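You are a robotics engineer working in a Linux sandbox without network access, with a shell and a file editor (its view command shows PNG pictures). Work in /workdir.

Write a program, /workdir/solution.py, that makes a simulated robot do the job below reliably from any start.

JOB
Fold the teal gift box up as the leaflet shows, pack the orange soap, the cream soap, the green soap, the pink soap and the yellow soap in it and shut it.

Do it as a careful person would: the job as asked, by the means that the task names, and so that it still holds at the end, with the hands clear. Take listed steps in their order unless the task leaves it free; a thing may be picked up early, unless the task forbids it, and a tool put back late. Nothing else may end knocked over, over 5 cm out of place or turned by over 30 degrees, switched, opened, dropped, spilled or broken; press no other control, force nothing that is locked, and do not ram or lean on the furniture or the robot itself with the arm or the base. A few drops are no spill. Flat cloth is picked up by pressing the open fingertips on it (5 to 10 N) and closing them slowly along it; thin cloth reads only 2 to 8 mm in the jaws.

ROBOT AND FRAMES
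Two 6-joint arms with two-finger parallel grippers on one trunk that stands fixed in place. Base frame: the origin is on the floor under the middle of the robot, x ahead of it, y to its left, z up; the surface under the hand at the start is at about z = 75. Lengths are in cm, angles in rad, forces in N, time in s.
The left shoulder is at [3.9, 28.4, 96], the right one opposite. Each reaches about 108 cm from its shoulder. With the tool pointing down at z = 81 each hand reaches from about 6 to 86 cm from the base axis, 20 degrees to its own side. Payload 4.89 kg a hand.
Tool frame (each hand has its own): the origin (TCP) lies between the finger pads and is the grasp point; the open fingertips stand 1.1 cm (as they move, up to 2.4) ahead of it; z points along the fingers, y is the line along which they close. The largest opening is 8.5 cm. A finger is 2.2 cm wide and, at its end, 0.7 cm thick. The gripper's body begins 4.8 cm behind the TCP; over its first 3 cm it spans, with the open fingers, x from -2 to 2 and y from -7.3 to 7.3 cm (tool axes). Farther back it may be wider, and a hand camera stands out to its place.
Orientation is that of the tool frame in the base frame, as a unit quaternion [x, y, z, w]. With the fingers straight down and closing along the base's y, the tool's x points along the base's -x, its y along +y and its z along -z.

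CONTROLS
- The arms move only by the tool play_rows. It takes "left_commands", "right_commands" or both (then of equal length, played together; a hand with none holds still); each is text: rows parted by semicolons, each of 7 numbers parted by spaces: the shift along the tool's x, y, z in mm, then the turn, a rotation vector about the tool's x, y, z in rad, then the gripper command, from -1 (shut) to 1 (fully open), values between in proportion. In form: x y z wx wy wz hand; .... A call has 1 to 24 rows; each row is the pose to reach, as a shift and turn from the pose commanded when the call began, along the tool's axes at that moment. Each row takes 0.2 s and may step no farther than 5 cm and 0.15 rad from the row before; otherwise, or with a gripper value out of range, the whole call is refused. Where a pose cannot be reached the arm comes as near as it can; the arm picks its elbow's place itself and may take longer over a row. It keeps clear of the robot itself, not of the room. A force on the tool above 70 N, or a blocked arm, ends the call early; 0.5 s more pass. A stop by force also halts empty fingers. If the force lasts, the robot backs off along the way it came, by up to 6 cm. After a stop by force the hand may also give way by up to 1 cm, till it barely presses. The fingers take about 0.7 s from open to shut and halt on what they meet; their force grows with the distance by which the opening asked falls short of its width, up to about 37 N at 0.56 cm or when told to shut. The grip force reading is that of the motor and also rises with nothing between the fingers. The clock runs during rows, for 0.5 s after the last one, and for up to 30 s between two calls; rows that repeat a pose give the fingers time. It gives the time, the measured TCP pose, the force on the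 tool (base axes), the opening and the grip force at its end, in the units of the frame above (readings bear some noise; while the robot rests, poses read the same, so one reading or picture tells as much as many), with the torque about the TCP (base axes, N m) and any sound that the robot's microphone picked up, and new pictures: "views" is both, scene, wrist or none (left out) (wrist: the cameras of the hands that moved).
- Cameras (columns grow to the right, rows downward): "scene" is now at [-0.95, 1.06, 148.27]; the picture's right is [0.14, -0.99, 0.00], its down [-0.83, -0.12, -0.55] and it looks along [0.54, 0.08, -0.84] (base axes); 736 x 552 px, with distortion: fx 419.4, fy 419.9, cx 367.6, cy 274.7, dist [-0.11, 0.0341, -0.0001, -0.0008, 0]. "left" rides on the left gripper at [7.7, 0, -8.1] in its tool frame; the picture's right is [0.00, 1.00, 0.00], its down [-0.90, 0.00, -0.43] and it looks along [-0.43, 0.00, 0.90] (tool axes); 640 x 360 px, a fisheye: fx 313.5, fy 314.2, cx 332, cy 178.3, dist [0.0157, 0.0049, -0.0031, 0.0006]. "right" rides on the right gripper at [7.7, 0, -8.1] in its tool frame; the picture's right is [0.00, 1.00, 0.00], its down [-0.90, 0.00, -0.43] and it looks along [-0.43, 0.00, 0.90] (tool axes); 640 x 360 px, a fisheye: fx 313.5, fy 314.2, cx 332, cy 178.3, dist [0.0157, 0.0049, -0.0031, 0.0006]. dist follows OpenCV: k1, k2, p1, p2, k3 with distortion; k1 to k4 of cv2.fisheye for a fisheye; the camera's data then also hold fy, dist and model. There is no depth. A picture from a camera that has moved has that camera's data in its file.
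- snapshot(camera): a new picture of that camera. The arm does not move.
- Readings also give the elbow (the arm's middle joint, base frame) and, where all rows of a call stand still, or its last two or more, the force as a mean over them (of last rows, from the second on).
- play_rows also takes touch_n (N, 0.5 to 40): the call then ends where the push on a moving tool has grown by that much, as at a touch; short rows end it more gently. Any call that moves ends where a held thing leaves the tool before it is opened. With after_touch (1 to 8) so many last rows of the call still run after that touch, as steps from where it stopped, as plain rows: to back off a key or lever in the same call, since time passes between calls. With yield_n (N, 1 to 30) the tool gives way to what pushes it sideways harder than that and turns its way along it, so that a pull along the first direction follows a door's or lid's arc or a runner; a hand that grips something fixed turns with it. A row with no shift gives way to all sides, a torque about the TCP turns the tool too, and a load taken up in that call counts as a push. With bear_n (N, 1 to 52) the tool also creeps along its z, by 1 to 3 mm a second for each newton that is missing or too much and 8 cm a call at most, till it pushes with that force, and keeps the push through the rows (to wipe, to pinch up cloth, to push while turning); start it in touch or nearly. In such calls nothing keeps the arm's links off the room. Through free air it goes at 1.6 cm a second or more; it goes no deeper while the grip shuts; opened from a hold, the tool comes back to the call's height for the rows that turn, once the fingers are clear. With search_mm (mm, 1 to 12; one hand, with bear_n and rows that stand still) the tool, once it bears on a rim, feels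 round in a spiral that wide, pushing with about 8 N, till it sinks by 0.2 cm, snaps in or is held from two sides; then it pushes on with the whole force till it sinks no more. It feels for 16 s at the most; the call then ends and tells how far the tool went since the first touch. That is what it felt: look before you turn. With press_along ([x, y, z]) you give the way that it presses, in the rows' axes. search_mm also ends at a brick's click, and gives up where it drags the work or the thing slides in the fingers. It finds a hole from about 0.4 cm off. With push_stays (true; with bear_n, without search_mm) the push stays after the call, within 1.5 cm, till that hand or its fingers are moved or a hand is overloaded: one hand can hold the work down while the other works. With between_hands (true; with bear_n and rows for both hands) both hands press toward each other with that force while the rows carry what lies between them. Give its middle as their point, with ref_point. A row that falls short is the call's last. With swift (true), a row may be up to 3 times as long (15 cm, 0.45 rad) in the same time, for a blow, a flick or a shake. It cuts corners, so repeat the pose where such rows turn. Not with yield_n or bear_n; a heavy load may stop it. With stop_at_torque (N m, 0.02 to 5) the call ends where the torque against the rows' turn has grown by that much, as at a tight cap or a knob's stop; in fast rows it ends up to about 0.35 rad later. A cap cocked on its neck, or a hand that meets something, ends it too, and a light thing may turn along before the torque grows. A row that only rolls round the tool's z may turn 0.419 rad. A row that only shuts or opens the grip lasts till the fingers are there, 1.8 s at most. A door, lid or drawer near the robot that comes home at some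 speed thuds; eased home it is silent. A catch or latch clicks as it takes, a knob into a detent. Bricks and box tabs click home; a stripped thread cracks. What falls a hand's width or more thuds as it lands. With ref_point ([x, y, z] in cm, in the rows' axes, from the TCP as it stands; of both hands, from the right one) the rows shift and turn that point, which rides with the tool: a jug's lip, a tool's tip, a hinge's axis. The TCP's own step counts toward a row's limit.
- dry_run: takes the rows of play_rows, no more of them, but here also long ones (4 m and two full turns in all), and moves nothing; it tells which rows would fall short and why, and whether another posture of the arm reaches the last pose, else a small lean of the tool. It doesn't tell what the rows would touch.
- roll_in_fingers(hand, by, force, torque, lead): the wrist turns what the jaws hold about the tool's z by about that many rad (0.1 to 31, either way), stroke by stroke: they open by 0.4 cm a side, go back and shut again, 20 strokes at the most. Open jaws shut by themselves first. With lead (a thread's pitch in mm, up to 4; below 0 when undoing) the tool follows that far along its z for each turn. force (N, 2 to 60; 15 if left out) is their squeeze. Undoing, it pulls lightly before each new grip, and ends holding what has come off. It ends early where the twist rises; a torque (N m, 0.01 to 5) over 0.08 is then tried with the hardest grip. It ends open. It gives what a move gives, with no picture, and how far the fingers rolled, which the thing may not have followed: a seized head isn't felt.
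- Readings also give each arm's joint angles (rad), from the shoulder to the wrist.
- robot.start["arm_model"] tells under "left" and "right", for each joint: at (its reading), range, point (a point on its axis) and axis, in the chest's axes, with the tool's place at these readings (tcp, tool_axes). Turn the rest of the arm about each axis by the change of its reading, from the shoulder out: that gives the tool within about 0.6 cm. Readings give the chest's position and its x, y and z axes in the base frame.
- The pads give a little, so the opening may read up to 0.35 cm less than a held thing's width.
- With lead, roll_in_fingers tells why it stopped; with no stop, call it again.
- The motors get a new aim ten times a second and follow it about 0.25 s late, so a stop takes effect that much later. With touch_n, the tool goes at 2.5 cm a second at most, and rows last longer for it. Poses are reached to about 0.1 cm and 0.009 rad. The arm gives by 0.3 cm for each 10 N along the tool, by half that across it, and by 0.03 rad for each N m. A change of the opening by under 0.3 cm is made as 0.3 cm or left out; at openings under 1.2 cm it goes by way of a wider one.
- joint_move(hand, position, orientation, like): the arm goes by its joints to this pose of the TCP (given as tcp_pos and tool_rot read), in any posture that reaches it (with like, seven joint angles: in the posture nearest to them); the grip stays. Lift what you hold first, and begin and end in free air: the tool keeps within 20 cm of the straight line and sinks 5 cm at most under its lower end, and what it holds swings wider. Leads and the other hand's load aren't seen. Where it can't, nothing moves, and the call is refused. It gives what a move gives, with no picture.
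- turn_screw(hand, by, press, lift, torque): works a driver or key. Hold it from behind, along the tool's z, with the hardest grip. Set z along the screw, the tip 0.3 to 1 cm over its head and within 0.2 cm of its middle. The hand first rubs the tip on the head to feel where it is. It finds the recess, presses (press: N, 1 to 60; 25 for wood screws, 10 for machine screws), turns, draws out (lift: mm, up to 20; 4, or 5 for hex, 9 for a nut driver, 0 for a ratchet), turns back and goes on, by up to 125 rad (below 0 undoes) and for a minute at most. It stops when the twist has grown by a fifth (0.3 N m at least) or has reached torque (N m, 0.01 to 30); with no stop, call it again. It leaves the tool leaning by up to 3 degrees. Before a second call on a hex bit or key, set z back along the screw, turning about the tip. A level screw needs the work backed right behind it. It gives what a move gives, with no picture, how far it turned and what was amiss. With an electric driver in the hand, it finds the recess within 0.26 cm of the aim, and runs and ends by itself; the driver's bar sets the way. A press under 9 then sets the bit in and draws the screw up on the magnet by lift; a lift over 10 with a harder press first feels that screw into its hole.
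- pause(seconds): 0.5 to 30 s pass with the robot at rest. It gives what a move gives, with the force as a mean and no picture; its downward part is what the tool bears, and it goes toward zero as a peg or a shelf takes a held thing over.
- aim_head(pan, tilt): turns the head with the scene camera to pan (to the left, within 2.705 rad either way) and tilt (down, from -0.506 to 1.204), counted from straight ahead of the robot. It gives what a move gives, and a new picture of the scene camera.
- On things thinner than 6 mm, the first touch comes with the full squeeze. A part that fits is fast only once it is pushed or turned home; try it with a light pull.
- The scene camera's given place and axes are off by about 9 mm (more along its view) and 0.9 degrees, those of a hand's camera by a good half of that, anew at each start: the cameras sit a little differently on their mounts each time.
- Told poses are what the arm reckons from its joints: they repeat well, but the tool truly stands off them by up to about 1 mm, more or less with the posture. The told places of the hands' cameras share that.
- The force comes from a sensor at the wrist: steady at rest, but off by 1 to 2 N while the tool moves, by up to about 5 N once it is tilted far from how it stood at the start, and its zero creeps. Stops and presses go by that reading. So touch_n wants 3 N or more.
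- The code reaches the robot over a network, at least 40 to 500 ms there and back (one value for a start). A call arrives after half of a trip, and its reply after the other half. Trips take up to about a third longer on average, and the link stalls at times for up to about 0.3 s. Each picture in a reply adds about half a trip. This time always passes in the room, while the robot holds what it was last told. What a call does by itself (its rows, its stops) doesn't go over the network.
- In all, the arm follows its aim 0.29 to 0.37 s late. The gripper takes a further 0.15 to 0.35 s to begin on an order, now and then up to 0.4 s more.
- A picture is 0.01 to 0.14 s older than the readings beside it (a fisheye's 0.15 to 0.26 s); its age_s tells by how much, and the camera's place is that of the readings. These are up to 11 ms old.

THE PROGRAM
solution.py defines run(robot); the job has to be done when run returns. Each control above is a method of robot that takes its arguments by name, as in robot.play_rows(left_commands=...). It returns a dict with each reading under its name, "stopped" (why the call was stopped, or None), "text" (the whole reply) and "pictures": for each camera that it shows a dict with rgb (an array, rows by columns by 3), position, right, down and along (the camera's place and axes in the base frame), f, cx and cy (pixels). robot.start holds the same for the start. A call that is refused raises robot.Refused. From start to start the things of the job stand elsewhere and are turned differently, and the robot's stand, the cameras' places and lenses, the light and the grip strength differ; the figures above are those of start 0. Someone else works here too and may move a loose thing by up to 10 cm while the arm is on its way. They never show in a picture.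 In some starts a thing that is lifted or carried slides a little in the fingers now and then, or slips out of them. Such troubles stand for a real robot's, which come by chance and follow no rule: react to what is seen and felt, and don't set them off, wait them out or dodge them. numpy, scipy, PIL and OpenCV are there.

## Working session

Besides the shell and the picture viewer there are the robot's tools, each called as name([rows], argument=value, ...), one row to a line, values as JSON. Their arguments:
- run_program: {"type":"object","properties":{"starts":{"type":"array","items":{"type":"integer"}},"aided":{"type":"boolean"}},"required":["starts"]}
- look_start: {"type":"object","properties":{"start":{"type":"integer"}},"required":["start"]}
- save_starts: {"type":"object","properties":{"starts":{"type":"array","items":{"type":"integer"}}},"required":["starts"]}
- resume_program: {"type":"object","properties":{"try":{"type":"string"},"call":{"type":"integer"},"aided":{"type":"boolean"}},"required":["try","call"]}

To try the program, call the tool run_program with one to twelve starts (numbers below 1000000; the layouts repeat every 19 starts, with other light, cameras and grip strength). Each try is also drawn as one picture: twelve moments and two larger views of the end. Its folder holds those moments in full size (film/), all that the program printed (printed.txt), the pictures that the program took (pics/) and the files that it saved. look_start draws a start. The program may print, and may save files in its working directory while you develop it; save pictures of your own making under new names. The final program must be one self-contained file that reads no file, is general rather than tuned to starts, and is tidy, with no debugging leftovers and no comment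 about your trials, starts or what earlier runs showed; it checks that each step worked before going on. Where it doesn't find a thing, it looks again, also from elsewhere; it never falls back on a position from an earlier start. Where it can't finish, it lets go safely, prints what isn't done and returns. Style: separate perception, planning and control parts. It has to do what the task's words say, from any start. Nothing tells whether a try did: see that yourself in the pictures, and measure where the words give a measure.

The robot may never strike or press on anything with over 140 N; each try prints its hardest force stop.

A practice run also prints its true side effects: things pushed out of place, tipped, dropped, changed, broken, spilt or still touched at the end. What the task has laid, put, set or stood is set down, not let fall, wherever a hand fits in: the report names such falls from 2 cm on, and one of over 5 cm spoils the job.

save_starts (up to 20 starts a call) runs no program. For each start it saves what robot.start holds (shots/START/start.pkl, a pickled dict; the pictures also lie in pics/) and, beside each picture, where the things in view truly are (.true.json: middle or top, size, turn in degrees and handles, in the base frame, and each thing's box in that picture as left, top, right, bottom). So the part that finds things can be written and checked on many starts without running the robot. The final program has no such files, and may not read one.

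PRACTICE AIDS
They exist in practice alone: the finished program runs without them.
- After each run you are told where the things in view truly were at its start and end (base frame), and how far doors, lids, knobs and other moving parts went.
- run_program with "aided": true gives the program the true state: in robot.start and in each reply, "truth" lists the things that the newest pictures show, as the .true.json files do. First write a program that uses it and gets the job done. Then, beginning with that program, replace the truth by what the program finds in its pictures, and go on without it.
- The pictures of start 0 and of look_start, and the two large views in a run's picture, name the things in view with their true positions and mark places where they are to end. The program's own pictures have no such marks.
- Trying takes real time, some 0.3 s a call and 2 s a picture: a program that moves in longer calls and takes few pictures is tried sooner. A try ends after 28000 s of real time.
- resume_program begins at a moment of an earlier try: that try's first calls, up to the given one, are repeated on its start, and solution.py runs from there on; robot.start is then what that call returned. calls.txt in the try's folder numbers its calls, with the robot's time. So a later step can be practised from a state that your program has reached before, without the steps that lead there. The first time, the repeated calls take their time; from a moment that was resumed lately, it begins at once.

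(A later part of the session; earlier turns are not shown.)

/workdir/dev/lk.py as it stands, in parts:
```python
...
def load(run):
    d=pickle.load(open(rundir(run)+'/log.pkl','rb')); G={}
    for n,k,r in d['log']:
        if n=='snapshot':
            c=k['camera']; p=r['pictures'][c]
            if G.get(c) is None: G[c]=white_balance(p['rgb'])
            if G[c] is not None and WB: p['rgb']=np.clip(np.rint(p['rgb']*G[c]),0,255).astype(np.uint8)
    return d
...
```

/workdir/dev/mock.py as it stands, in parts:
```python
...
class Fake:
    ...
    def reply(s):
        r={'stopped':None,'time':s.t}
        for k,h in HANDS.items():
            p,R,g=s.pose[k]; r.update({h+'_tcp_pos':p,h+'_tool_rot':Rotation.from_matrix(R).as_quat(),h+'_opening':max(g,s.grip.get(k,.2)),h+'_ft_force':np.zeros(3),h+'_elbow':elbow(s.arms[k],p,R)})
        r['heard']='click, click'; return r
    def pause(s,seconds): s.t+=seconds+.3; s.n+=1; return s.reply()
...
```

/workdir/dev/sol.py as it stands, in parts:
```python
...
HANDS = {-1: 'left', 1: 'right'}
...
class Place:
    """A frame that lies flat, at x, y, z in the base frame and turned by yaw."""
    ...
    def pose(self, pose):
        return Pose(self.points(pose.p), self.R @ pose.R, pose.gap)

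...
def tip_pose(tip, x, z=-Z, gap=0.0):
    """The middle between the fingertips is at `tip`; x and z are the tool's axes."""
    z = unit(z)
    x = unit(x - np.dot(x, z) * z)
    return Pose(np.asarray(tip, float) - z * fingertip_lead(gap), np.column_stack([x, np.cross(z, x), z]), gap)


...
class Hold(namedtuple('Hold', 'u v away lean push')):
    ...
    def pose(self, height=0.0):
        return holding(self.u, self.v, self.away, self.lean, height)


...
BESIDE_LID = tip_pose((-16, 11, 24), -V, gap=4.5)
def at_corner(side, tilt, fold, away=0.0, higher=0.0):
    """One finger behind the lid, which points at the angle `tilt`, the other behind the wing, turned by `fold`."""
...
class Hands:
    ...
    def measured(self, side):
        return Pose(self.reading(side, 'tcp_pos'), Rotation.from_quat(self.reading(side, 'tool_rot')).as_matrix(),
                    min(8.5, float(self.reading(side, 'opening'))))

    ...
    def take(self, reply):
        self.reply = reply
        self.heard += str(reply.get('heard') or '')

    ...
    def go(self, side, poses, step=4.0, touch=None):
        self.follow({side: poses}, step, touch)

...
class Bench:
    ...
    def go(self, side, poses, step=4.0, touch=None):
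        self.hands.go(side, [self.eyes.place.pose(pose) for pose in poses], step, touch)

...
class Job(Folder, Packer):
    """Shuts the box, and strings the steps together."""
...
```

```bash
cd /workdir/src; sed -n 330,800p f_job.py
```

```text
        self.look(1)
        if self.angle('front wall') < 72 or 'click' not in self.hands.heard:
            self.expect_loose_front()
            raise Failure('the front wall is not locked')
        self.eyes.lock(LOCKED_FRONT)

    def expect_loose_front(self):
        """A front wall that is let go before it is locked springs half open, with its inner wall bent."""
        self.assume(front_wall=50.0, wall_top=40.0, inner_wall=40.0)
        self.unsettle(('front wall', 0, 100), ('wall top', 'inner wall', 20, 70))

    def raise_front(self):
        self.unsettle(('front wall', 0, 100))
        if self.angle('front wall') < 20:
            self.lift_edge(1, INNER_WALL, 14, 60)
            self.go(1, FRONT.wedge(0.5), 0.7)
            self.go(1, FRONT.arc(10, 85, 8.3), 1.2)
            self.go(1, FRONT.arc(85, 20, 8.3) + [FRONT.at_face(20, 13)] * 2)
        else:
            self.travel(1, knuckle(-20, 12, 25))
        self.go(1, [knuckle(-20, 4, 25)] * 4 + [knuckle(-17, 2, 25)], 1.0)
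        self.go(1, raising_front(), 1.2)

    def lock_front(self):
        """The left hand presses on the wall's top while the right one eases its pinch, till the tabs click home."""
        self.held = {}
        self.go(-1, [shifted(self.pose(-1), Z * 3)], 1.0)
        self.go(-1, [shifted(on_wall_top(9), V * 10), on_wall_top(9), on_wall_top(6.2), on_wall_top(6.2)], 2.5)
        self.go(-1, [on_wall_top(4.2)] * 2, 0.3)
        for height in (4.2, 4.0, 3.8):
            self.go(1, [astride_front(-7.8, 1.1, 1.5)] * 5)
            if self.hands.heard.count('click') > 1:
                break
            self.go(-1, [on_wall_top(height - 0.2)])
            self.go(1, [astride_front(-7.8, 1.1, 0)] * 6)
        self.go(1, [astride_front(-7.8, 1.2, 3)] * 6 + [astride_front(-7.8, 9, 3)])
        self.go(-1, [on_wall_top(8)], 1.0)

    def lid_worker(self):
        """The hand that has the better reach behind the lid."""
        layout = self.layout
        return max(HANDS, key=lambda s: min(layout.margin(layout.square(), back_stage(s)).max(), 2.5) + 0.1 * s)

    def raise_back(self):
        """Fold the back wall up, and lay the lid down again for the work on its wings and flap."""
        side = self.lid_worker()
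        self.make_room(back_stage(side), wing_stage(-1), wing_stage(1))
        rest = tip_pose((side * 9, 20, 24), side * U, gap=4.5)
        self.travel(side, rest)
        self.hold(-side, BACK_HOLDS[-side])
        self.look(side)
        if self.angle('back wall') < 20:
            self.unsettle(('back wall', 0, 70), ('lid', 0, 30), ('flap', 0, 40))
            self.open_flap(side)
            self.go(side, FLAPS[side].wedge(depth=1.3), 0.7)
            self.go(side, [BACKS[side].at_face(a, 22.8) for a in np.arange(2, 96, 4)], 1.5)
            self.go(side, BACKS[side].arc(94, 30, 22.8) + [BACKS[side].at_face(30, 28)], 2.5)
            self.travel(side, rest, 24)
            self.look(side)
        if self.angle('back wall') < 20:
            raise Failure('the back wall does not stay up')
        self.unsettle(('back wall', 0, 50), ('lid', -10, 20), ('flap', 0, 40))
        on_lid = LID_HOLDS[side]
        self.go(side, [shifted(on_lid.pose(height), -6 * V) for height in (18, 10)])
        self.go(side, [on_lid.pose(1.2)] * 2, 1.5)
        self.press(side, on_lid.pose(CARD - 1.3), on_lid.push)
        self.hands.wait(5)
        self.go(side, [shifted(on_lid.pose(7), -2 * V)], 1.0)
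        self.travel(side, resting(side, 14))
        self.travel(-side, resting(-side, 8))
        self.look(side)

    def open_flap(self, side):
        """Bend the flap up a little, so that a finger fits under it."""
        if self.angle('flap') < 15:
            self.lift_edge(side, FLAPS[side], 15, 56)
        else:
            self.travel(side, shifted(FLAPS[side].wedge()[0], Z * 10), 12)

    def hold_lid(self, side, hold):
        """Press the lid flat; the tray may then tip up a little by the back wall's spring."""
        self.hold(side, hold)
        self.assume(lid=0.0, floor=0.1, back_wall=0.1)
        self.unsettle(('floor', 'back wall', 0.1, 30))
        self.look(-side)

    def release_lid(self, side, v):
        self.unsettle(('back wall', 0.1, 45))
        self.assume(floor=0.0, lid=0.1)
        self.hands.go(side, [shifted(self.hands.aim[side], Z * 7)], 1.0)
        self.travel(side, resting(side, v))
        self.look(side)

    def fold_wings(self):
        for side in HANDS:
            name = HANDS[side] + ' wing'
            if self.angle(name) < 34:
                self.make_room(wing_stage(side), wing_stage(1), back_stage(self.lid_worker()))
                self.travel(side, resting(side, 20))
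                self.hold_lid(-side, WING_HOLDS[-side])
                self.fold(side, [(name, 0, 100)], WINGS[side], resting(side, 20), 100, 0.5, 42)
                self.release_lid(-side, 14)

    def fold_flap(self):
        side = self.lid_worker()
        self.make_room(back_stage(side))
        rest = tip_pose((side * 7, 28, 15), side * U, gap=4.5)
        self.travel(side, rest)
        self.hold_lid(-side, FLAP_HOLDS[-side])
        self.fold(side, [('flap', 0, 100)], FLAPS[side], rest, 150, 6, 71)
        self.release_lid(-side, 4)

    def stand_lid(self):
        """Raise the back wall again and break the crease of the lid."""
        side = self.lid_worker()
        self.make_room(back_stage(side))
        if side > 0:
            self.travel(-1, on_front_wall(-1, -7.9, 10))
            self.look(-1)
            self.stand_on_wall(-1)
        else:
            self.travel(-1, resting(-1, 14, 20), 20)
            self.hold(1, CORNER_HOLD)
            self.look(-1)
        self.unsettle(('back wall', 10, 75), ('lid', 0.1, 45))
        path = tilting_lid(side, max(3.0, self.angle('back wall') - 4), 112)
        self.travel(side, shifted(path[0], V * 2.5 + Z * 3), 18)
        self.go(side, [shifted(path[0], V * 2.5)] * 2, 1.0)
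        self.go(side, path + path[-1:] * 8, 1.5)
        self.go(side, tilting_lid(side, 34, 112)[::-1], 2.0)
        self.go(side, [shifted(self.pose(side), V * 2 + Z * 10)])
        self.travel(side, resting(side, 6, 24), 26)
        self.travel(-side, resting(-side, -2, 18))
        self.look(side, -side)
        if self.angle('back wall') < 28:
            raise Failure('the back wall does not stay up')


class Packer(Bench):
    """Takes the soaps to the box with the right hand."""
    CARRY = 6.4

    def __init__(self, robot):
        super().__init__(robot)
        self.packed = {}

    def in_box(self, soap):
        u, v, _ = self.eyes.place.local(soap.place.origin)
        return abs(u) < 12 and abs(v) < 10

    def soaps_showing(self):
        """The colours of the soaps that the last look at the box showed in it."""
        return {colour for view in self.eyes.views for colour in SOAP_COLOURS
                if any(map(self.in_box, find_soap(view, colour, self.eyes.place.z + CARD)))}

    def awkward(self, soap):
        """Whether a soap lies in or by the box, on a narrow face, or on something else."""
        u, v, z = self.eyes.place.local(soap.place.origin)
        return abs(u) < 16 and abs(v) < 13 or soap.size[2] > SOAP[2] or z > BOARD_HEIGHT + 1.0

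    def blocks(self, colour):
        """What the fingers have to keep clear of."""
        place = self.eyes.place
        walls = [(Place(*place.points((*middle, 0))[:2], place.yaw, place.z), size) for middle, size in TRAY_WALLS]
        return walls + [(soap.place, soap.size) for other, soap in self.soaps.items() if other != colour]

    def cross(self, goal, height):
        """Travel round the raised lid."""
        place, now = self.eyes.place, self.hands.aim[1]
        start, end = place.local(now.p), place.local(goal.p)
        if (start[0] < 19) != (end[0] < 19) and max(start[1], end[1]) > 0:
            via = place.points((21, min(start[1], end[1], 0), max(height, min(start[2], end[2]))))
            self.hands.travel(1, Pose(via, (goal if end[0] < 19 else now).R, goal.gap), via[2])
        self.hands.travel(1, goal, place.z + height)

    def over_another(self, soap, colour):
        return any(np.all(abs(other.place.local(soap.place.origin)[:2]) < other.size[:2] / 2)
                   for name, other in self.soaps.items() if name != colour)

    def sight(self, colour, camera='right'):
        """The soap in a new picture, or None; other soaps that are seen to have moved are noted too."""
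        def off(fit, other):
            return np.linalg.norm(fit.place.origin - self.soaps[other].place.origin) if other in self.soaps else 0.0

        def doubt(fit):
            return fit.misfit + 0.008 * min(off(fit, colour), 20)

        def best(height):
            fits = find_soap(view, colour, self.eyes.place.z + height, STANCES, 0.3 if camera == 'right' else 0.05)
            fits = [fit for fit in fits if self.table.accessible(fit.place.origin) and off(fit, colour) < 45]
            return min((fit for fit in fits if doubt(fit) < 0.34), key=doubt, default=None)

        view = self.eyes.view(camera)
        for other in [other for other in self.soaps if other != colour and other not in self.packed]:
            fits = find_soap(view, other, self.soaps[other].place.z, slack=0.1)
            moved = all(off(fit, other) > 2.5 for fit in fits)
            if fits and moved and fits[0].misfit < 0.12 and off(fits[0], other) < 14:
                self.soaps[other] = fits[0]
        soap = best(0.5)
        return best(0.5 + SOAP[2]) if soap and self.over_another(soap, colour) else soap

    def search(self, colour):
        """Look for a soap from higher up, and from elsewhere."""
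        place = self.eyes.place
        board = np.median([soap.place.origin for soap in self.soaps.values()], axis=0)
        last = self.soaps[colour].place.origin if colour in self.soaps else board
        for point in (last, place.points((2, 0, 0)), place.points((22, 0, 0)), board):
            self.cross(tip_pose((point[0] - 3, point[1], place.z + 26), -U, gap=8.0), 26)
            if soap := self.sight(colour):
                return soap
        self.park(1)
        if soap := self.sight(colour, 'scene'):
            return soap
        raise Failure(f'the {colour} soap is not in sight')

    def plan(self, colour, failed):
        """The grip for a soap and its spot in the box; an awkward soap gets none, as it has to be laid down first."""
        soap = self.soaps[colour]
        direct = not self.awkward(soap) and len(failed) < 2
        free = [spot for spot in SPOTS if direct and spot not in self.packed.values()]
        return choose_grip(soap, free, self.blocks(colour), self.hands.arms[1], self.table, failed)

    def approach(self, colour, failed):
        """Bring the open hand over the soap, till two looks agree on where it lies."""
        soap = self.soaps.get(colour) or self.search(colour)
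        for looks in range(8):
            self.soaps[colour] = soap
            if self.awkward(soap):
                self.cross(tip_pose((soap.place.x + 5.2, soap.place.y, self.eyes.place.z + 15), -U, gap=8.0), 15)
            else:
                self.cross(self.plan(colour, failed)[0].pose(4.5, 1.6), 8 if looks else 11)
            seen = self.sight(colour)
            alike = seen and (seen.size == soap.size).all()
            if alike and np.linalg.norm((seen.place.origin - soap.place.origin)[:2]) < 0.3:
                self.soaps[colour] = seen
                return
            soap = seen or self.search(colour)
        raise Failure(f'the {colour} soap does not keep still')

    def pick(self, grip, spot):
        wider = 1.6 if grip.room(self.blocks(None)) > 0 or not self.in_box(grip.soap) else 1.0
        self.cross(grip.pose(2.5 if spot else 6.5, wider), 7)
        higher = max(0.0, self.eyes.place.z - grip.soap.place.z)
        if self.hands.touches(1, [grip.pose(higher, wider)], 6):
            higher = self.hands.aim[1].p[2] - grip.pose(0, wider).p[2] + 0.4
            if spot and higher > 1.4:
                raise Failure('something is in the way of the fingers')
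        self.hands.go(1, [grip.pose(higher, -0.4)])
        if not self.holds(grip) or spot and self.hands.measured(1).gap > grip.width + 0.2:
            self.hands.go(1, [grip.pose(higher, wider)])
            raise Failure('missed the soap')

    def lift(self, grip, height):
        self.hands.go(1, [shifted(self.hands.aim[1], Z * (self.eyes.place.z + height - grip.soap.place.z))], 1.5)

    def holds(self, grip):
        return self.hands.measured(1).gap > grip.width - 0.3

    def set_down(self, quickly):
        """Lower the soap, the first cm quickly, till it touches, and let go."""
        self.hands.go(1, [shifted(self.hands.aim[1], -Z * quickly)], 1.5)
        self.hands.touches(1, [shifted(self.hands.aim[1], -Z * 7)], 3.5, 0.3)
        opened = shifted(self.hands.aim[1], Z * 0.1)._replace(gap=self.hands.measured(1).gap + 0.85)
        self.hands.go(1, [opened] * 6)
        self.hands.go(1, [shifted(opened, -8 * opened.R[:, 2])], 2.0)

    def put(self, colour, grip, spot):
        """Carry the soap to its spot, see how it sits in the fingers, and set it down there."""
        place = self.eyes.place
        pose = grip.holding((spot.x, spot.y, self.CARRY), -V)
        self.lift(grip, self.CARRY)
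        self.cross(place.pose(pose), self.CARRY)
        fits = find_soap(self.eyes.view('right'), colour, place.z + self.CARRY, slack=0.3)
        if not self.holds(grip):
            raise Failure(f'the {colour} soap slipped out')
        bottom = self.CARRY
        if fits:
            _, v, bottom = place.local(fits[0].place.origin)
            if abs(v - spot.y) > 0.3:
                self.go(1, [shifted(pose, V * np.clip(spot.y - v, -2.5, 2.5))], 1.0)
        self.set_down(min(bottom, self.CARRY) - CARD - 1.5)

    def put_back(self, colour, grip):
        """Lay an awkward soap flat on a free place."""
        landing = choose_landing(grip, self.homes, self.blocks(colour), self.hands.arms[1], self.table)
        self.lift(grip, self.CARRY + 2)
        self.cross(shifted(landing, Z * (self.CARRY + 1.5)), self.CARRY + 2)
        self.set_down(self.CARRY - 2.5)
        self.lose(colour, landing.p)

    def lose(self, colour, point):
        """All that is known of the soap is that it lies somewhere under this point."""
        self.soaps[colour] = Soap(Place(*point[:2], 0, self.eyes.place.z + SOAP[2]), SOAP, np.inf)

    def pack(self, colour):
        """Pack one soap; one that slips or lands badly is taken up again."""
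        failed = []
        for _ in range(8):
            self.approach(colour, failed)
            grip, spot = self.plan(colour, failed)
            try:
                failed.append(grip)
                self.pick(grip, spot)
                failed.clear()
                with self.hands.carrying():
                    self.put(colour, grip, spot) if spot else self.put_back(colour, grip)
            except Failure as failure:
                print('Trying again:', failure)
                self.lose(colour, self.hands.aim[1].p)
                if self.holds(grip) and self.hands.aim[1].gap < grip.width:
                    self.set_down(0)
                self.hands.rise(1, self.eyes.place.z + 12)
                continue
            if spot and self.lies_in(colour, spot):
                self.packed[colour] = spot
                return
        raise Failure(f'the {colour} soap is not in the box')

    def lies_in(self, colour, spot):
        """Look whether the soap lies flat in its spot."""
        place = self.eyes.place
        self.travel(1, tip_pose((spot.x / 2 + 2, -3, 14), -V, gap=7.5))
        self.look(1)
        meant = Place(*place.points(spot.origin)[:2], place.yaw + spot.yaw, place.z + CARD)
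        self.soaps[colour] = Soap(meant, SOAP, 0.0)
        soap = self.soaps[colour] = self.sight(colour) or self.search(colour)
        u, v, z = self.eyes.place.local(soap.place.origin)
        return soap.size[2] == SOAP[2] and z < 1.2 and abs(u - spot.x) < 1.0 and abs(v - spot.y) < 1.1

    def pack_soaps(self):
        if not self.packed:
            self.make_room(SHUT_STAGE)
        self.clear_hand(-1, self.eyes.place)
        for colour in SOAP_COLOURS:
            if colour not in self.packed:
                self.pack(colour)
        for colour in SOAP_COLOURS.keys() - self.soaps_showing():
            if not self.lies_in(colour, self.packed[colour]):
                del self.packed[colour]
                raise Failure(f'the {colour} soap is out of its place')


class Job(Folder, Packer):
    """Shuts the box, and strings the steps together."""

    def at_corners(self, steps):
        self.hands.follow({s: [self.eyes.place.pose(at_corner(s, *step)) for step in steps] for s in HANDS})

    def tuck_wings(self):
        """Raise the lid, squeeze its wings in and lower it till they stand within the sides."""
        self.travel(-1, resting(-1, -2, 20), 20)
        self.travel(1, resting(1, -2, 20), 20)
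        self.assume(lid=4.0)
        self.unsettle(('back wall', 10, 75), ('lid', 0.1, 55))
        self.look(-1, 1)
        start = min(55, self.angle('back wall') + self.angle('lid'))
        self.go(1, [tip_pose((21, 0, 18), -V, gap=4.5), tip_pose((20, 22, 17), -V, gap=4.5),
                    at_corner(1, start, 0, 5, 1), at_corner(1, start, 0, 4)])
        self.go(1, [at_corner(1, a, 0) for a in np.linspace(start, 90, 9)], 2.0)
        self.go(-1, [BESIDE_LID, at_corner(-1, 90, 0, 3, 5), at_corner(-1, 90, 0, 2),
                     at_corner(-1, 90, 0)])
        self.at_corners([(a, 0) for a in range(93, 121, 3)])
        self.at_corners([(120 + fold / 25, fold) for fold in range(5, 96, 5)])
        self.at_corners([(a, 95) for a in np.linspace(126, 155, 14)])
        self.hands.wait(2)
        self.at_corners([(155, fold) for fold in range(90, -1, -5)])
        self.go(-1, [at_corner(-1, 155, 0, 1), at_corner(-1, 155, 0, 2, 4), tip_pose((-12, -12, 17), -V, gap=5),
                     on_front_wall(-1, -12, 12), on_front_wall(-1, -12, 12)], 3.0)

    def return_to_lid(self):
        """Take up the work on a lid whose wings stand within the sides already."""
        tilt = min(155, self.angle('back wall') + self.angle('lid'))
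        self.go(1, [at_corner(1, tilt, 0, 2, 4), at_corner(1, tilt, 0, 1), at_corner(1, 155, 0)], 2.0)
        self.travel(-1, on_front_wall(-1, -12, 12), 17)

    def tuck_flap(self):
        """The left fingers guide the flap behind the front wall while the right hand presses the lid home."""
        self.assume(back_wall=90.0, left_wing=88.0, right_wing=88.0, lid=64.0)
        self.unsettle(('lid', 55, 72))
        self.look(-1)
        self.go(-1, [on_front_wall(-1, -11, 6)])
        self.stand_on_wall(-1)
        self.go(1, [at_corner(1, a, 0) for a in np.linspace(157, 169, 12)])
        self.go(-1, [on_front_wall(-1, v, z) for v, z in ((-8.5, 5.6), (-10, 7), (-12, 12))], 1.0)
        self.go(1, [at_corner(1, a, 0) for a in np.linspace(171, 185, 14)])
        self.hands.wait(14)
        self.go(1, [at_corner(1, 185, 0, 0, 2)], 0.5)

    def shut(self):
        try:
            if self.angle('back wall') < 75:
                self.tuck_wings()
                self.tuck_flap()
            elif self.angle('lid') < 82:
                self.return_to_lid()
                self.tuck_flap()
            self.check_lid()
        finally:
            self.unsettle(('back wall', 10, 92), ('lid', 0.1, 96))

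    def check_lid(self):
        """With the hands clear, the lid has to stay level, with its flap inside, and hide the soaps."""
        self.travel(1, resting(1, 1, 16), 16)
        self.travel(-1, resting(-1, -10, 16), 16)
        self.assume(back_wall=90.0, lid=90.0, flap=90.0)
        self.unsettle(('lid', 30, 96), ('flap', 0, 90))
        self.look(1)
        if self.angle('flap') < 52:
            raise Failure('the flap is outside the box')
        self.unsettle(('lid', 30, 96))
        self.look(-1, 1)
        if self.angle('lid') + self.angle('back wall') < 174 or len(self.soaps_showing()) > 1:
            raise Failure('the lid is not shut')

    def work(self):
        steps = [('find the box and the soaps', self.survey), ('fold the sides', self.fold_sides),
                 ('turn the ears in', self.fold_ears), ('lock the front wall', self.roll_front),
                 ('raise the back wall', self.raise_back), ('fold the wings', self.fold_wings),
                 ('fold the flap', self.fold_flap), ('stand the lid up', self.stand_lid),
                 ('pack the soaps', self.pack_soaps), ('shut the lid', self.shut)]
        for done, (_, step) in enumerate(steps):
            try:
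                self.persist(step)
            except Failure as failure:
                print(f'Stopped, as {failure}. Not done:', ', '.join(what for what, _ in steps[done:]))
                return
        print('The box is folded, packed and shut.')


def run(robot):
    Job(robot).work()
```

```bash
cd /workdir/runs; ls | tail -30; d=$(ls -d 064*67* 2>/dev/null | head -1); echo $d; ls $d; cat $d/printed.txt; sed -n '415,475p' $d/calls.txt | cut -c1-260
```

```text
059_start49
059_start50
059_start51
059_start53
059_start54
059_start55
063_start57
063_start58
063_start59
063_start60
063_start61
063_start62
063_start63
063_start64
063_start69
063_start70
063_start72
063_start73
064_start65
064_start66
064_start67
064_start68
064_start71
064_start74
064_start75
064_start76
064_start81
064_start86
064_start87
064_start94
064_start67
calls.txt
film
film.png
pics
printed.txt
solution.py
Trying again: a pose is out of reach
Trying again: a pose is out of reach
Stopped, as a pose is out of reach. Not done: shut the lid
415 1086.5 s play_rows
416 1088.6 s play_rows
417 1090.4 s play_rows
418 1092.0 s play_rows
419 1092.7 s snapshot
420 1093.8 s snapshot
421 1097.0 s play_rows
422 1099.1 s play_rows
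423 1099.9 s snapshot
424 1100.8 s snapshot
425 1108.3 s play_rows
426 1110.7 s play_rows
427 1112.3 s play_rows
428 1114.8 s play_rows
429 1116.6 s play_rows
430 1119.0 s play_rows
431 1121.2 s play_rows
432 1125.8 s play_rows
433 1127.3 s play_rows
434 1128.9 s play_rows
435 1130.5 s play_rows
436 1132.0 s play_rows
437 1134.4 s play_rows
438 1138.8 s play_rows
439 1139.5 s snapshot
440 1140.4 s snapshot
441 1147.9 s play_rows
442 1149.7 s play_rows
443 1150.4 s snapshot
444 1151.3 s snapshot
445 1158.4 s play_rows
446 1160.8 s play_rows
447 1162.3 s play_rows
448 1164.9 s play_rows
449 1166.7 s play_rows
450 1169.0 s play_rows
451 1171.2 s play_rows
452 1175.8 s play_rows
453 1177.3 s play_rows
454 1178.9 s play_rows
455 1180.5 s play_rows
456 1182.0 s play_rows
457 1184.4 s play_rows
458 1188.8 s play_rows
459 1189.5 s snapshot
460 1190.4 s snapshot
461 1198.6 s play_rows
462 1200.4 s play_rows
463 1201.1 s snapshot
464 1202.0 s snapshot
465 1209.8 s play_rows
466 1212.1 s play_rows
467 1213.7 s play_rows
468 1216.3 s play_rows
469 1218.0 s play_rows
470 1220.4 s play_rows
471 1222.6 s play_rows
472 1227.1 s play_rows
473 1228.7 s play_rows
474 1230.3 s play_rows
475 1231.8 s play_rows
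```

```bash
cd /workdir/dev; cat /tmp/wrapper.py; cat faults.json; cat shim.py; cat mock.py | head -150; cat rs.sh; cat replay.py
```

```text
import sys; sys.path.insert(0,'/workdir/dev')
import shim
def run(robot): shim.main(robot,show=0)
{"1":{"cream":[-6,3,20]},"17":{"yellow":[7.5,0.5,0]},"8":{"green":[10.2,-2,0]},"6":{"noflap":1},"13":{"unguided":1},"16":{"pink":[1.5,-0.6,25]},"2":{"orange":[12.0,1,25]}}
"""Development wrapper: logs each step and compares what is seen with the truth."""
import sys, time, traceback; sys.path.insert(0,'/workdir/dev')
import sol, numpy as np, pickle
from sol import *
from replay import Rec
NAMES={'lid flap':'flap','left lid wing':'left wing','right lid wing':'right wing'}
SH={'floor':'FL','left side':'LS','right side':'RS','left front ear':'LF','left back ear':'LB','right front ear':'RF','right back ear':'RB','front wall':'FW','wall top':'WT','inner wall':'IW','back wall':'BW','lid':'LID','flap':'FLAP','left wing':'LW','right wing':'RW'}
CAP=1750
def truth_of(replies):
    place=None; ang={}; soaps={}
    for r in replies:
        for t in (r.get('truth') or []) if isinstance(r,dict) else []:
            n=t['name']
            if n=='teal gift box': place=Place(t['centre'][0],t['centre'][1],t['yaw'],75.); ang['floor']=t['tilt']
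            elif n.startswith('teal') and 'now' in t: ang[NAMES.get(n[14:],n[14:])]=t['now']
            elif n.endswith('soap'): soaps[n[:-5]]=t
    return place,ang,soaps
def install(R,out,stop=None,override=False):
    def P(*a): out.append('[%d] '%len(R.log)+' '.join(map(str,a)))
    look0=Eyes.look; state={'ang':{}}
    def look(self,cams,*scans,**kw):
        n=len(R.log); rec=dict(call=n,cams=cams,scans=scans,kw=kw,place=(self.place.x,self.place.y,self.place.yaw,self.place.z),angles=dict(self.angles),mounts={k:v.copy() for k,v in self.mounts.items()})
        R.looks.append(rec)
        try: seen=look0(self,cams,*scans,**kw)
        except Failure: P('look FAILED'); raise
        tp,ta,_=truth_of([r for _,_,r in R.log[n:]]); p=self.place
        txt='  look sup %.2f'%seen.support
        if tp:
            e=tp.local(p.origin); txt+=' err %.2f %.2f %.1f'%(e[0],e[1],wrap(p.yaw-tp.yaw))
            for k,a in ta.items():
                if abs(a-state['ang'].get(k,0))>2.5 or abs(a-self.angles[k])>4: txt+=' %s=%.0f(%.0f)'%(SH[k],a,self.angles[k]); state['ang'][k]=a
        else:
            txt+=' at %.1f %.1f %.1f'%(p.x,p.y,p.yaw)
            for k,a in self.angles.items():
                if abs(a-state['ang'].get(k,0))>2.5: txt+=' %s=%.0f'%(SH[k],a); state['ang'][k]=a
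        P(txt); return seen
    Eyes.look=look
    cal0=Eyes.calibrate
    def cal(self,views):
        ok=cal0(self,views); tp,_,_=truth_of([r for _,_,r in R.log[-30:]]); p=self.place
        P('calib',ok,'z %.2f'%p.z,'at %.1f %.1f %.1f'%(p.x,p.y,p.yaw),*(['err %.2f %.2f %.2f'%(p.x-tp.x,p.y-tp.y,wrap(p.yaw-tp.yaw))] if tp else [])); return ok
    Eyes.calibrate=cal
    play0=Hands.play
    def play(self,paths,touch=None):
        if self.reply.get('time',0)>CAP: P('CAP'); raise SystemExit
        try: return play0(self,paths,touch)
        except Failure as e:
            P('  STOP',str(e)[:80],*[str(v)[:110] for k,v in self.reply.items() if 'out of reach' in k]); raise
        finally:
            if self.reply.get('heard'): P('  heard',self.reply['heard'])
    Hands.play=play
    def traced(cls,name):
        f=getattr(cls,name)
        def g(self,*a,**k):
            if name==stop: raise SystemExit
            if name in('slide','drag'): P(' ',name,*a[:-1],*['(%.0f %.0f %.0f)'%(p.x,p.y,p.yaw) for p in(self.eyes.place,a[-1])])
            else: P(name,*[x for x in a if isinstance(x,(int,str))],'t=%.0f'%self.hands.reply['time'])
            return f(self,*a,**k)
        setattr(cls,name,g)
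    for n in('fold_side','fold_ear','roll_front','raise_back','fold_wings','fold_flap','stand_lid','pack','shut','slide','drag','put_back','search'): traced(Job,n)
    sol.print=lambda *a: P('!!',*a)
    fs0=sol.find_soap
    def fs(view,colour,z,*a,**k):
        fits=fs0(view,colour,z,*a,**k)
        if k.get('slack')==0.1 or view.camera=='scene' or 'slack' not in k and not a or 77<z<79 and not(fits and fits[0].misfit<.12 and abs(fits[0].place.z-z)<.25): return fits
        t=truth_of([R.log[-1][2]])[2].get(colour); txt='  soap %s'%colour
        if fits:
            f=fits[0]; c=f.place.origin+Z*f.size[2]/2; txt+=' n%d h%.1f fit %.2f'%(len(fits),f.size[2],f.misfit)
            txt+=' err %.2f %.2f %.2f %.0f'%(*(c-t['centre']),wrap(f.place.yaw-t['yaw'],180)) if t else ' at %.1f %.1f %.1f %.0f'%(*c,f.place.yaw)
        else: txt+=' NONE'
        if t: txt+=' true %s %s tilt %s'%(t['centre'],t['yaw'],t.get('tilt'))
        P(txt); return fits
    sol.find_soap=fs
    return P
LAYOUTS=[(44,21,11),(53,6,-110),(54,24,-124),(37,14,-82),(47,5,-92),(52,31,-8),(48,18,-105),(49,6,-81),(41,25,-116),(38,15,-92),(52,22,-99),(44,25,-63),(54,17,-109),(42,23,-104),(38,12,-79),(45,22,-104),(35,17,-91),(40,21,-92),(39,22,-92)]
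def inject(R,P):
    """Practice faults, listed per layout in faults.json."""
    import json,os
    tp=truth_of([R.start])[0]
    if not tp or not os.path.exists('/workdir/dev/faults.json'): return
    lay=min(range(19),key=lambda i:np.hypot(tp.x-LAYOUTS[i][0],tp.y-LAYOUTS[i][1])+abs(wrap(tp.yaw-LAYOUTS[i][2]))/4)
    F=json.load(open('/workdir/dev/faults.json')).get(str(lay),{}); P('layout',lay,F)
    def once(owner,name,key,do):
        f=getattr(owner,name)
        def g(*a,**k):
            if F.pop(key,None): P('!! INJECT',key); return do()
            return f(*a,**k)
        setattr(owner,name,g)
    def fail(): raise Failure('injected')
    once(sol,'pinching_front','pinch',fail); once(sol,'drawing_down','draw',fail); once(Job,'tuck_flap','noflap',fail); once(Job,'lock_front','nolock',lambda:None)
    flap0=Job.tuck_flap
    def unguided(self):
        if not F.pop('unguided',None): return flap0(self)
        P('!! INJECT unguided'); self.assume(back_wall=90.0, left_wing=88.0, right_wing=88.0, lid=64.0)
        self.go(1, [at_corner(1, a, 0) for a in np.linspace(157, 185, 26)]); self.hands.wait(14); self.go(1, [at_corner(1, 185, 0, 0, 2)], 0.5)
    Job.tuck_flap=unguided
    put0=Job.put
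    def put(self,colour,grip,spot):
        at=F.pop(colour,None)
        if not at: return put0(self,colour,grip,spot)
        P('!! INJECT drop',colour,at); self.lift(grip,self.CARRY)
        pose=tip_pose((at[0],at[1],self.CARRY+grip.depth),turn(Z,at[2])@-V,gap=grip.width)._replace(gap=grip.width-0.4)
        self.cross(self.eyes.place.pose(pose),self.CARRY); self.go(1,[pose._replace(gap=grip.width+0.8)]*4)
        raise Failure('injected drop')
    Job.put=put
def main(robot,stop=None,show=25):
    R=Rec(robot); R.looks=[]; out=[]; inject(R,install(R,out,stop)); t=time.time()
    try: sol.run(R)
    except SystemExit: pass
    except Exception: out.append(traceback.format_exc()[-900:])
    finally:
        open('trace.txt','w').write('\n'.join(out)+'\n')
        print('\n'.join(out[-show:]) if show else '','\nreal %.0f s'%(time.time()-t),time.strftime('%H:%M:%S'),{k:round(v) for k,v in R.spent.items()}); R.save()
"""Kinematic dry run of the whole program: reach, clearances, time."""
from t2 import *
import inspect, collections
ARMS=0.8
def elbow(arm,p,R):
    w,j,n=arm.joints(p,R); j=j-arm.offset*n; d=j-arm.base; d=d-n*(d@n); L=min(np.linalg.norm(d),arm.upper+arm.fore-.01); e=unit(d); up=np.cross(e,n); up*=np.sign(up[2])
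    a=(arm.upper**2-arm.fore**2+L*L)/(2*L); return arm.base+e*a+up*math.sqrt(max(arm.upper**2-a*a,0))
def handpts(g):
    L=fingertip_lead(g); P=[]
    for s in(-1,1):
        for x in(-1.1,1.1):
            for y,z in((g/2,L),(g/2+.7,L),(g/2,L-1),(g/2+.9,L-1),(g/2,L-2),(g/2+1.1,L-2),(g/2+1.5,L-3.5),(g/2+2,L-5)): P.append((x,s*y,z))
        for x in(-2,2):
            for z in(-4.8,-6.3,-7.8): P.append((x,s*(3.8+g*.41),z))
    for z in(-9,-12,-15,-18):
        for a in range(0,360,45): P.append((4*cos(a),4*sin(a),z))
    for x in(6,9.5):
        for y in(-2,2):
            for z in(-7.5,-11): P.append((x,y,z))
    return np.array(P)
def card_dist(pts,angles):
    best=(9,'')
    for (n,pan),(R,t) in zip(PANELS.items(),panel_frames(angles).values()):
        q=(pts-t)@R; inward=unit(np.cross(Z,np.roll(pan.outline,-1,0)-pan.outline))
        out=np.maximum(-(q@inward.T-np.sum(pan.outline*inward,1)).min(1),0); d=np.hypot(out,q[:,2]-HALF).min()-HALF
        best=min(best,(d,n))
    return best
class Fake:
    class Refused(Exception): pass
    def __init__(s,seed):
        s.start,s.T,s.tp,v,s.soaps,s.arms,s.tb=setup(seed); s.t=0; s.n=0; s.pics=0; s.notes={}; s.grip={}
        s.pose={k:Pose(np.array(s.start[h+'_tcp_pos']),Rotation.from_quat(s.start[h+'_tool_rot']).as_matrix(),8.5) for k,h in HANDS.items()}
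    def where(s):
        f=[x.function for x in inspect.stack(0) if x.filename.endswith('sol.py') and x.function not in('play','follow','go','persist','work','run','<listcomp>')]
        return '<'.join(dict.fromkeys(f))
    def note(s,kind,val,w,extra=''):
        k=(w,kind)
        if k not in s.notes or val<s.notes[k][0]: s.notes[k]=(val,extra)
    def reply(s):
        r={'stopped':None,'time':s.t}
        for k,h in HANDS.items():
            p,R,g=s.pose[k]; r.update({h+'_tcp_pos':p,h+'_tool_rot':Rotation.from_matrix(R).as_quat(),h+'_opening':max(g,s.grip.get(k,.2)),h+'_ft_force':np.zeros(3),h+'_elbow':elbow(s.arms[k],p,R)})
        r['heard']='click, click'; return r
    def pause(s,seconds): s.t+=seconds+.3; s.n+=1; return s.reply()
    def play_rows(s,touch_n=None,**cmd):
        w=s.where(); rows={k:np.array([list(map(float,r.split())) for r in cmd[h+'_commands'].split(';')]) for k,h in HANDS.items() if h+'_commands' in cmd}
        base=dict(s.pose); N=len(next(iter(rows.values()))); assert N<=24
        for i in range(N):
            for k,r in rows.items():
                a=s.pose[k]; b=Pose(base[k].p+base[k].R@r[i,:3]/10,base[k].R@Rotation.from_rotvec(r[i,3:6]).as_matrix(),(r[i,6]+1)*4.25)
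                assert np.linalg.norm(a.p-b.p)<5 and Rotation.from_matrix(a.R.T@b.R).magnitude()<.15; s.pose[k]=b
                lw=s.arms[k].leeway(b.p,b.R)
                if lw<-.6: s.note('reach '+HANDS[k],lw,w,'roll %.0f'%s.arms[k].roll(b.p,b.R))
                c=min(s.tb.clearance(c)-rad for c,rad in s.arms[k].balls(*b))
                if c<0 and 'pack' not in w: s.note('things '+HANDS[k],c,w)
                if s.job.eyes.place and 'travel' in w.split('<')[0]:
                    pts=np.vstack([s.job.eyes.place.local(a.p+(b.p-a.p)*f+handpts(b.gap)@b.R.T) for f in(.25,.5,.75,1)])
                    d,n=card_dist(pts,s.job.eyes.angles)
                    if d<1.0 and not(i<1 and 'FIRST' not in s.notes): s.note('card '+HANDS[k],d,w,n+' row %d/%d'%(i+1,N))
            A,B=[s.arms[k].whole(s.pose[k]) for k in HANDS]
            d=np.linalg.norm(np.array([c for c,_ in A])[:,None]-np.array([c for c,_ in B]),axis=-1)-np.array([r for _,r in A])[:,None]-np.array([r for _,r in B])
            if d.min()<ARMS: s.note('arms',d.min(),w,'%d %d row %d/%d'%(*np.unravel_index(d.argmin(),d.shape),i+1,N))
        s.t+=N*.2+.8; s.n+=1; return s.reply()
RES={('side',0,115):86,('front ear',-44,-1):-13,('front ear',-44,125):76,('back ear',-44,125):92,('front wall',30,100):90,('back wall',0,70):43,('back wall',0,50):20,('back wall',.1,45):20,('back wall',10,75):43,
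 ('lid',0,30):3,('lid',-10,20):1,('lid',.1,45):10,('lid',55,72):63,('lid',.1,55):10,('lid',20,96):92,('flap',0,40):22,('flap',0,100):79,('flap',0,90):72,('lid',30,96):92,('wing',0,100):49,('floor',.1,30):3,('wing',30,92):88,('flap',30,92):88}
def main(seed):
    F=Fake(seed); job=F.job=Job(F); E=job.eyes; log=[]
    def look(cams,*scans,reach=1):
        F.t+=.6*len(cams); F.pics+=len(cams)
        for *names,lo,hi in scans: E.angles={**E.angles,**dict.fromkeys(names,RES[(names[0].replace('left ','').replace('right ',''),lo,hi)])}
    def view(c): F.t+=.6; F.pics+=1; return c
    E.look=look; E.view=view; E.calibrate=lambda v:True; E.find_blank=lambda:setattr(E,'place',F.tp)
    sol.find_soaps=lambda v,z:dict(F.soaps); sol.Table=lambda *a:F.tb; truth=dict(F.soaps)
    def fs(view,colour,z,sizes=None,slack=0): return [] if z>77 else [truth[colour]]
    sol.find_soap=fs
    def force(side):
        w=F.where().split('<')[0]; return Z*30 if w=='press' else Z*5 if w=='stand_on_wall' else inspect.stack(0)[1].frame.f_locals['crease'].out*15+Z*3
    job.force=force; job.soaps_showing=lambda:set(SOAP_COLOURS) if 'pack_soaps' in F.where() else set()
    def touches(side,poses,f,step=.5):
        w=F.where().split('<')[0]; H=job.hands
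        if w=='feel_table': H.go(side,[shifted(poses[0],Z*3.3)],step); return True
        if w=='set_down':
            H.go(side,[shifted(poses[0],Z)],step); L=inspect.stack(0)[2].frame.f_locals; sp=L['spot']; F.grip={}
            truth[L['colour']]=Soap(Place(*E.place.points(sp.origin)[:2],E.place.yaw+sp.yaw,75.3),SOAP,0); return True
        H.go(side,poses,step); g=inspect.stack(0)[1].frame.f_locals['grip']; F.grip={1:g.width}; log.append('w%.0f'%g.width); return False
    job.hands.touches=touches
    for n in('slide','drag'):
        def wrapf(f,n):
            def g(*a): log.append('%s:%s%s(%d %d %d)'%(F.where().split('<')[-1],n,a[:-1],a[-1].x,a[-1].y,a[-1].yaw)); return f(*a)
            return g
        setattr(job,n,wrapf(getattr(job,n),n))
    job.work(); print(seed,'t %.0f calls %d pics %d worker %d'%(F.t,F.n,F.pics,job.lid_worker()),*log)
    for (w,k),(v,e) in F.notes.items(): print('   ',k,'%.1f'%v,w,e)
for s in sys.argv[1:]: main(int(s))
#!/bin/bash
echo "{\"try\":\"runs/$1\",\"call\":$2}" > /workdir/dev/resume.json
"""Development only: records replies, and feeds them back when a try is resumed."""
import time, sys, pickle, os, json, atexit
class Rec:
    def __init__(s,robot):
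        s._r=robot; s.Refused=robot.Refused; s.log=[]; s.spent={}; s.pre=[]; s.start=robot.start
        if robot.start.get('time',1)!=0.0 and os.path.exists('/workdir/dev/resume.json'):
            j=json.load(open('/workdir/dev/resume.json'))
            d=pickle.load(open('/workdir/'+j['try']+'/log.pkl','rb'))
            s.start=d['start']; s.pre=d['log'][:j['call']]; s.out=sys.stdout; sys.stdout=open(os.devnull,'w')
    def replaying(s): return len(s.log)<len(s.pre)
    def save(s): pickle.dump({'start':s.start,'log':s.log,'looks':getattr(s,'looks',[])},open('log.pkl','wb'))
    def __getattr__(s,name):
        def call(**kw):
            i=len(s.log)
            if i<len(s.pre):
                n,k,r=s.pre[i]
                if n!=name or k!=kw: print(file=s.out,end=' ');s.out.write('!! differs %d '%(i+1)) and 0 and print('!! replay differs at call',i+1,name,n)
                if i+1==len(s.pre): sys.stdout=s.out; print('==== resumed after call',i+1)
            else:
                t=time.time()
                try: r=getattr(s._r,name)(**kw); s.spent[name]=s.spent.get(name,0)+time.time()-t
                except s.Refused as e: r=('refused',str(e))
            s.log.append((name,kw,r))
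            if isinstance(r,tuple): raise s.Refused(r[1])
            return r
        return call
```

save_starts(starts=[67])

```text
shots/67: start.pkl, pics/000_scene.true.json, pics/000_right.true.json, pics/000_left.true.json
```

```bash
cd /workdir; ls runs/064_start67/pics | tail -20; cat dev/sol.py | head -5; cat dev/build.py; sed -n 1,162p src/a_model.py | sed -n 1,75p; grep -n "class Eyes" -A110 src/c_things.py src/b_perception.py | cut -d- -f3- | head -150
```

```text
478_left.json
478_left.png
479_right.json
479_right.png
494_left.json
494_left.png
495_right.json
495_right.png
499_left.json
499_left.png
500_right.json
500_right.png
515_left.json
515_left.png
516_right.json
516_right.png
519_left.json
519_left.png
520_right.json
520_right.png
"""Fold the teal gift box, pack the five soaps in it and shut it.

The file has five parts: the model (frames and the card's cutting pattern), perception, planning,
control, and the job that strings them together.  Lengths are in cm, forces in N, angles in degrees.
The box frame has its origin on the table under the middle of the box's floor, with U along the
import glob,sys
def source(): return ''.join(open(f).read() for f in sorted(glob.glob('/workdir/src/[a-z]_*.py')))
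open('/workdir/dev/sol.py','w').write(source())
if 'final' in sys.argv: open('/workdir/solution.py','w').write(source())
"""Fold the teal gift box, pack the five soaps in it and shut it.

The file has five parts: the model (frames and the card's cutting pattern), perception, planning,
control, and the job that strings them together.  Lengths are in cm, forces in N, angles in degrees.
The box frame has its origin on the table under the middle of the box's floor, with U along the
front wall, V toward the lid and Z up.
"""
import itertools
import math
import re
import time
from collections import namedtuple
from contextlib import contextmanager, suppress
from functools import cached_property

import cv2
import numpy as np
from scipy import ndimage, sparse
from scipy.sparse.csgraph import dijkstra
from scipy.spatial.transform import Rotation

# ======================================================================================================
# Model
# ======================================================================================================

U, V, Z = np.eye(3)
HANDS = {-1: 'left', 1: 'right'}
TABLE_HEIGHT = 75.0
CARD = 0.3
HALF = CARD / 2
SOAP = np.array([6.0, 4.2, 2.2])
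BOARD_HEIGHT = 0.7

Pose = namedtuple('Pose', 'p R gap')
Panel = namedtuple('Panel', 'parent hinge out outline')


class Failure(Exception):
    """A step did not work."""


def cos(deg):
    return math.cos(math.radians(deg))


def sin(deg):
    return math.sin(math.radians(deg))


def unit(v):
    v = np.asarray(v, float)
    return v / np.maximum(np.linalg.norm(v, axis=-1, keepdims=True), 1e-9)


def turn(axis, deg):
    return Rotation.from_rotvec(np.asarray(axis, float) * math.radians(deg)).as_matrix()


def wrap(deg, period=360):
    return (deg + period / 2) % period - period / 2


class Place:
    """A frame that lies flat, at x, y, z in the base frame and turned by yaw."""

    def __init__(self, x, y, yaw, z):
        self.x, self.y, self.yaw, self.z = x, y, yaw, z
        self.origin = np.array([x, y, z], float)
        self.R = turn(Z, yaw)

    def points(self, local):
        return np.asarray(local, float) @ self.R.T + self.origin

    def local(self, points):
        return (np.asarray(points, float) - self.origin) @ self.R
src/c_things.py:164:class Eyes:
    """Takes pictures and keeps track of the box."""

    def __init__(self, robot):
        self.robot = robot
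        self.mounts = {camera: np.zeros(6) for camera in ('scene', 'left', 'right')}
        self.gains = {}
        self.place, self.angles, self.locked, self.views = None, dict(FLAT), {}, []

    def lock(self, angles):
        self.angles, self.locked = {**self.angles, **angles}, angles

    def view(self, camera):
        """A new picture.  Pictures are older than their readings, so the arms get time to settle first."""
        time.sleep(0.45)
        picture = self.robot.snapshot(camera=camera)['pictures'][camera]
        if camera not in self.gains and (gains := white_balance(picture['rgb'])) is not None:
            self.gains[camera] = gains
        return View(camera, picture, self.mounts[camera], self.gains.get(camera, 1.0))

    def find_blank(self):
        for pan, tilt in ((0.2, 1.0), (0.6, 1.0), (-0.3, 1.0), (0.2, 0.7), (1.0, 0.9), (-0.8, 0.9)):
            self.robot.aim_head(pan=pan, tilt=tilt)
            view = self.view('scene')
            place = search_box(view, TABLE_HEIGHT, FLAT)
            if place:
                self.place = fit_box([view], place, FLAT, (2, 1, 0.5)).place
                return
        raise Failure('the flat box is not in sight')

    def calibrate(self, views):
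        """Learn how the cameras sit on their mounts from views of the flat blank; False if they disagree."""
        cameras = sorted({view.camera for view in views})
        start = fit_box([view for view in views if view.camera != 'scene'], self.place, FLAT, (3, 2)).place
        seen = fit_box(views, start, FLAT, (2.5, 2, 1.5, 1, 0.6, 0.4, 0.25, 0.25), calibrate=cameras)
        self.place = seen.place
        return all(fit_box([view], seen.place, FLAT, (0.25,)).place.apart(seen.place) < 0.5 for view in views)

    def look(self, cameras, *scans, reach=1.0):
        """Update the box's place and angles.  Each scan names creases and the range to try for them."""
        views = self.views = [self.view(camera) for camera in cameras]
        seen = self.follow(views, self.place, scans, reach)
        if seen.support < 0.3:
            scene = self.view('scene')
            place = search_box(scene, self.place.z, seen.angles)
            if place:
                seen = max(seen, self.follow(views + [scene], place, scans, 2.5), key=lambda s: s.support)
        if seen.support < 0.2:
            raise Failure('lost sight of the box')
        self.place, self.angles = seen.place, seen.angles
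        return seen

    def follow(self, views, place, scans, reach):
        angles = self.angles
        if scans or reach > 1:
            settled = PANELS.keys() - {panel for scan in scans for panel in hanging_from(scan[0])} or PANELS
            place = fit_box(views, place, angles, (reach, 0.7 * reach, 0.5), (), 0.5, self.locked, settled).place
        if len(wide := [scan for scan in scans if scan[-1] - scan[-2] > 72]) > 1:
            angles = scan_together(views, place, angles, wide)
        for *names, low, high in scans:
            angles = scan_angle(views, place, angles, names, low, high)
        reaches = (0.4, 0.25) if scans or reach > 1 else (1.0, 0.5, 0.25)
        return fit_box(views, place, angles, reaches, locked=self.locked)
```

```bash
cd /workdir; cat > solution.py <<'EOF'
import sys, pickle; sys.path.insert(0,'/workdir/dev')
import sol
from sol import *
class R:
    def __init__(s, robot):
        s._r=robot; s.Refused=robot.Refused
        st=pickle.load(open('/workdir/shots/67/start.pkl','rb'))
        s.start=dict(st)
    def __getattr__(s,n): return getattr(s._r,n)
def run(robot):
    r=R(robot); job=Job(r); H=job.hands
    H.take(robot.pause(seconds=0.5))
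    H.aim={s:H.measured(s)._replace(gap=4.5) for s in HANDS}
    job.eyes.place=Place(42.1,22.6,-95,75.0)
    for s in HANDS: print('at',job.pose(s).p.round(1))
    start=53
    def do(side,poses,step=4.0):
        try: job.go(side,poses,step); print('ok',side,H.reply['time'])
        except Failure as e:
            print('FAIL',side,e,{k:v for k,v in H.reply.items() if 'reach' in k}); print(H.reply['text'][:1800])
            for s in HANDS: print('at',job.pose(s).p.round(1))
            raise SystemExit
    do(1, [tip_pose((21, 0, 18), -V, gap=4.5), tip_pose((20, 22, 17), -V, gap=4.5), at_corner(1, start, 0, 5, 1), at_corner(1, start, 0, 4)])
    do(1, [at_corner(1, a, 0) for a in np.linspace(start, 90, 9)], 2.0)
    do(-1, [BESIDE_LID, at_corner(-1, 90, 0, 3, 5), at_corner(-1, 90, 0, 2), at_corner(-1, 90, 0)])
EOF
```

```text
(no output)
```

resume_program(try="runs/064_start67", call=424)

```text
start 67: the program ran to its end; ended at 1112 s after 4 calls; force stops 0; side effects: soap box lid is still touched; picture: runs/066_start67/film.png
truly, at the start (base frame, cm): teal gift box middle [51.6, 21.8, 75.1], turned -99.0 degrees; orange soap middle [64.0, -16.5, 76.8], turned 83.0 degrees; teal gift box inside top [51.7, 21.7, 75.3], turned -99.0 degrees; cream soap middle [61.7, -6.0, 76.8], turned 76.0 degrees; green soap middle [56.1, -15.1, 76.8], turned 78.0 degrees; pink soap middle [53.9, -4.6, 76.8], turned 85.0 degrees; yellow soap middle [48.2, -13.8, 76.8], turned 81.0 degrees; clothes peg jaw middle [67.2, -47.8, 86.0], turned to -0.0 degrees (shut 0.0, open 18.0); clothes peg middle [68.2, -47.7, 86.0], turned -89.0 degrees; clothes peg middle [64.4, -47.9, 86.0], turned -91.0 degrees; clothes peg jaw middle [63.3, -47.9, 86.0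], turned to -0.0 degrees (shut 0.0, open 18.0); clothes peg middle [59.9, -47.9, 86.0], turned -92.0 degrees; clothes peg jaw middle [58.9, -47.9, 86.0], turned to -0.0 degrees (shut 0.0, open 18.0); clothes peg middle [56.1, -47.9, 86.0], turned -89.0 degrees; clothes peg jaw middle [55.0, -47.9, 86.0], turned to -0.0 degrees (shut 0.0, open 18.0); clothes peg jaw middle [68.3, -56.6, 86.0], turned to -0.0 degrees (shut 0.0, open 18.0)
truly, at the end (base frame, cm): teal gift box middle [42.1, 22.6, 75.1], turned -95.0 degrees; orange soap middle [45.5, 28.5, 76.4], turned -5.0 degrees; teal gift box inside top [42.3, 22.6, 75.3], turned -95.0 degrees; cream soap middle [45.2, 22.4, 76.4], turned -4.0 degrees; green soap middle [39.3, 26.8, 76.4], turned 85.0 degrees; pink soap middle [44.8, 16.3, 76.4], turned -5.0 degrees; yellow soap middle [38.6, 19.0, 76.4], turned 85.0 degrees; teal gift box left lid wing middle [50.9, 33.3, 87.8], turned to 48.0 degrees (shut 90.0, open 0.0); teal gift box right lid wing middle [48.9, 10.6, 87.8], turned to 48.9 degrees (shut 90.0, open 0.0); teal gift box lid flap middle [49.4, 22.0, 95.4], turned to 83.0 degrees (shut 90.0, open 0.0); teal gift box lid middle [51.3, 21.8, 87.5], turned to 11.3 degrees (shut 90.0, open 0.0); teal gift box left back ear middle [50.5, 29.9, 77.6], turned to 91.9 degrees (shut 90.0, open 0.0); teal gift box right back ear middle [49.2, 14.0, 77.5], turned to 90.5 degrees (shut 90.0, open 0.0); teal gift box back wall middle [50.7, 21.9, 77.5], turned to 78.2 degrees (shut 90.0, open 0.0); teal gift box left side middle [43.0, 33.2, 77.6], turned to 89.1 degrees (shut 90.0, open 0.0); teal gift box right side middle [41.2, 12.0, 77.6], turned to 90.1 degrees (shut 90.0, open 0.0)
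truly, parts that move: clothes peg jaw turns from 0 (shut) to 18 (open) degrees: -0 at the start, -0 to -0 on the way, -0 at the end; clothes peg jaw turns from 0 (shut) to 18 (open) degrees: -0 at the start, -0 to -0 on the way, -0 at the end; clothes peg jaw turns from 0 (shut) to 18 (open) degrees: -0 at the start, -0 to -0 on the way, -0 at the end; clothes peg jaw turns from 0 (shut) to 18 (open) degrees: -0 at the start, -0 to -0 on the way, -0 at the end; clothes peg jaw turns from 0 (shut) to 18 (open) degrees: -0 at the start, -0 to -0 on the way, -0 at the end; clothes peg jaw turns from 0 (shut) to 18 (open) degrees: -0 at the start, -0 to -0 on the way, -0 at the end; clothes peg jaw turns from 0 (shut) to 18 (open) degrees: -0 at the start, -0 to -0 on the way, -0 at the end; teal gift box back wall turns from 90 (shut) to 0 (open) degrees: -0 at the start, -0.3 to 81.6 on the way, 78.2 at the end
at [-14.1  -2.1  22.1]
at [13.9 -1.9 22.1]
ok 1 1106.0
ok 1 1109.0
ok -1 1111.9
```

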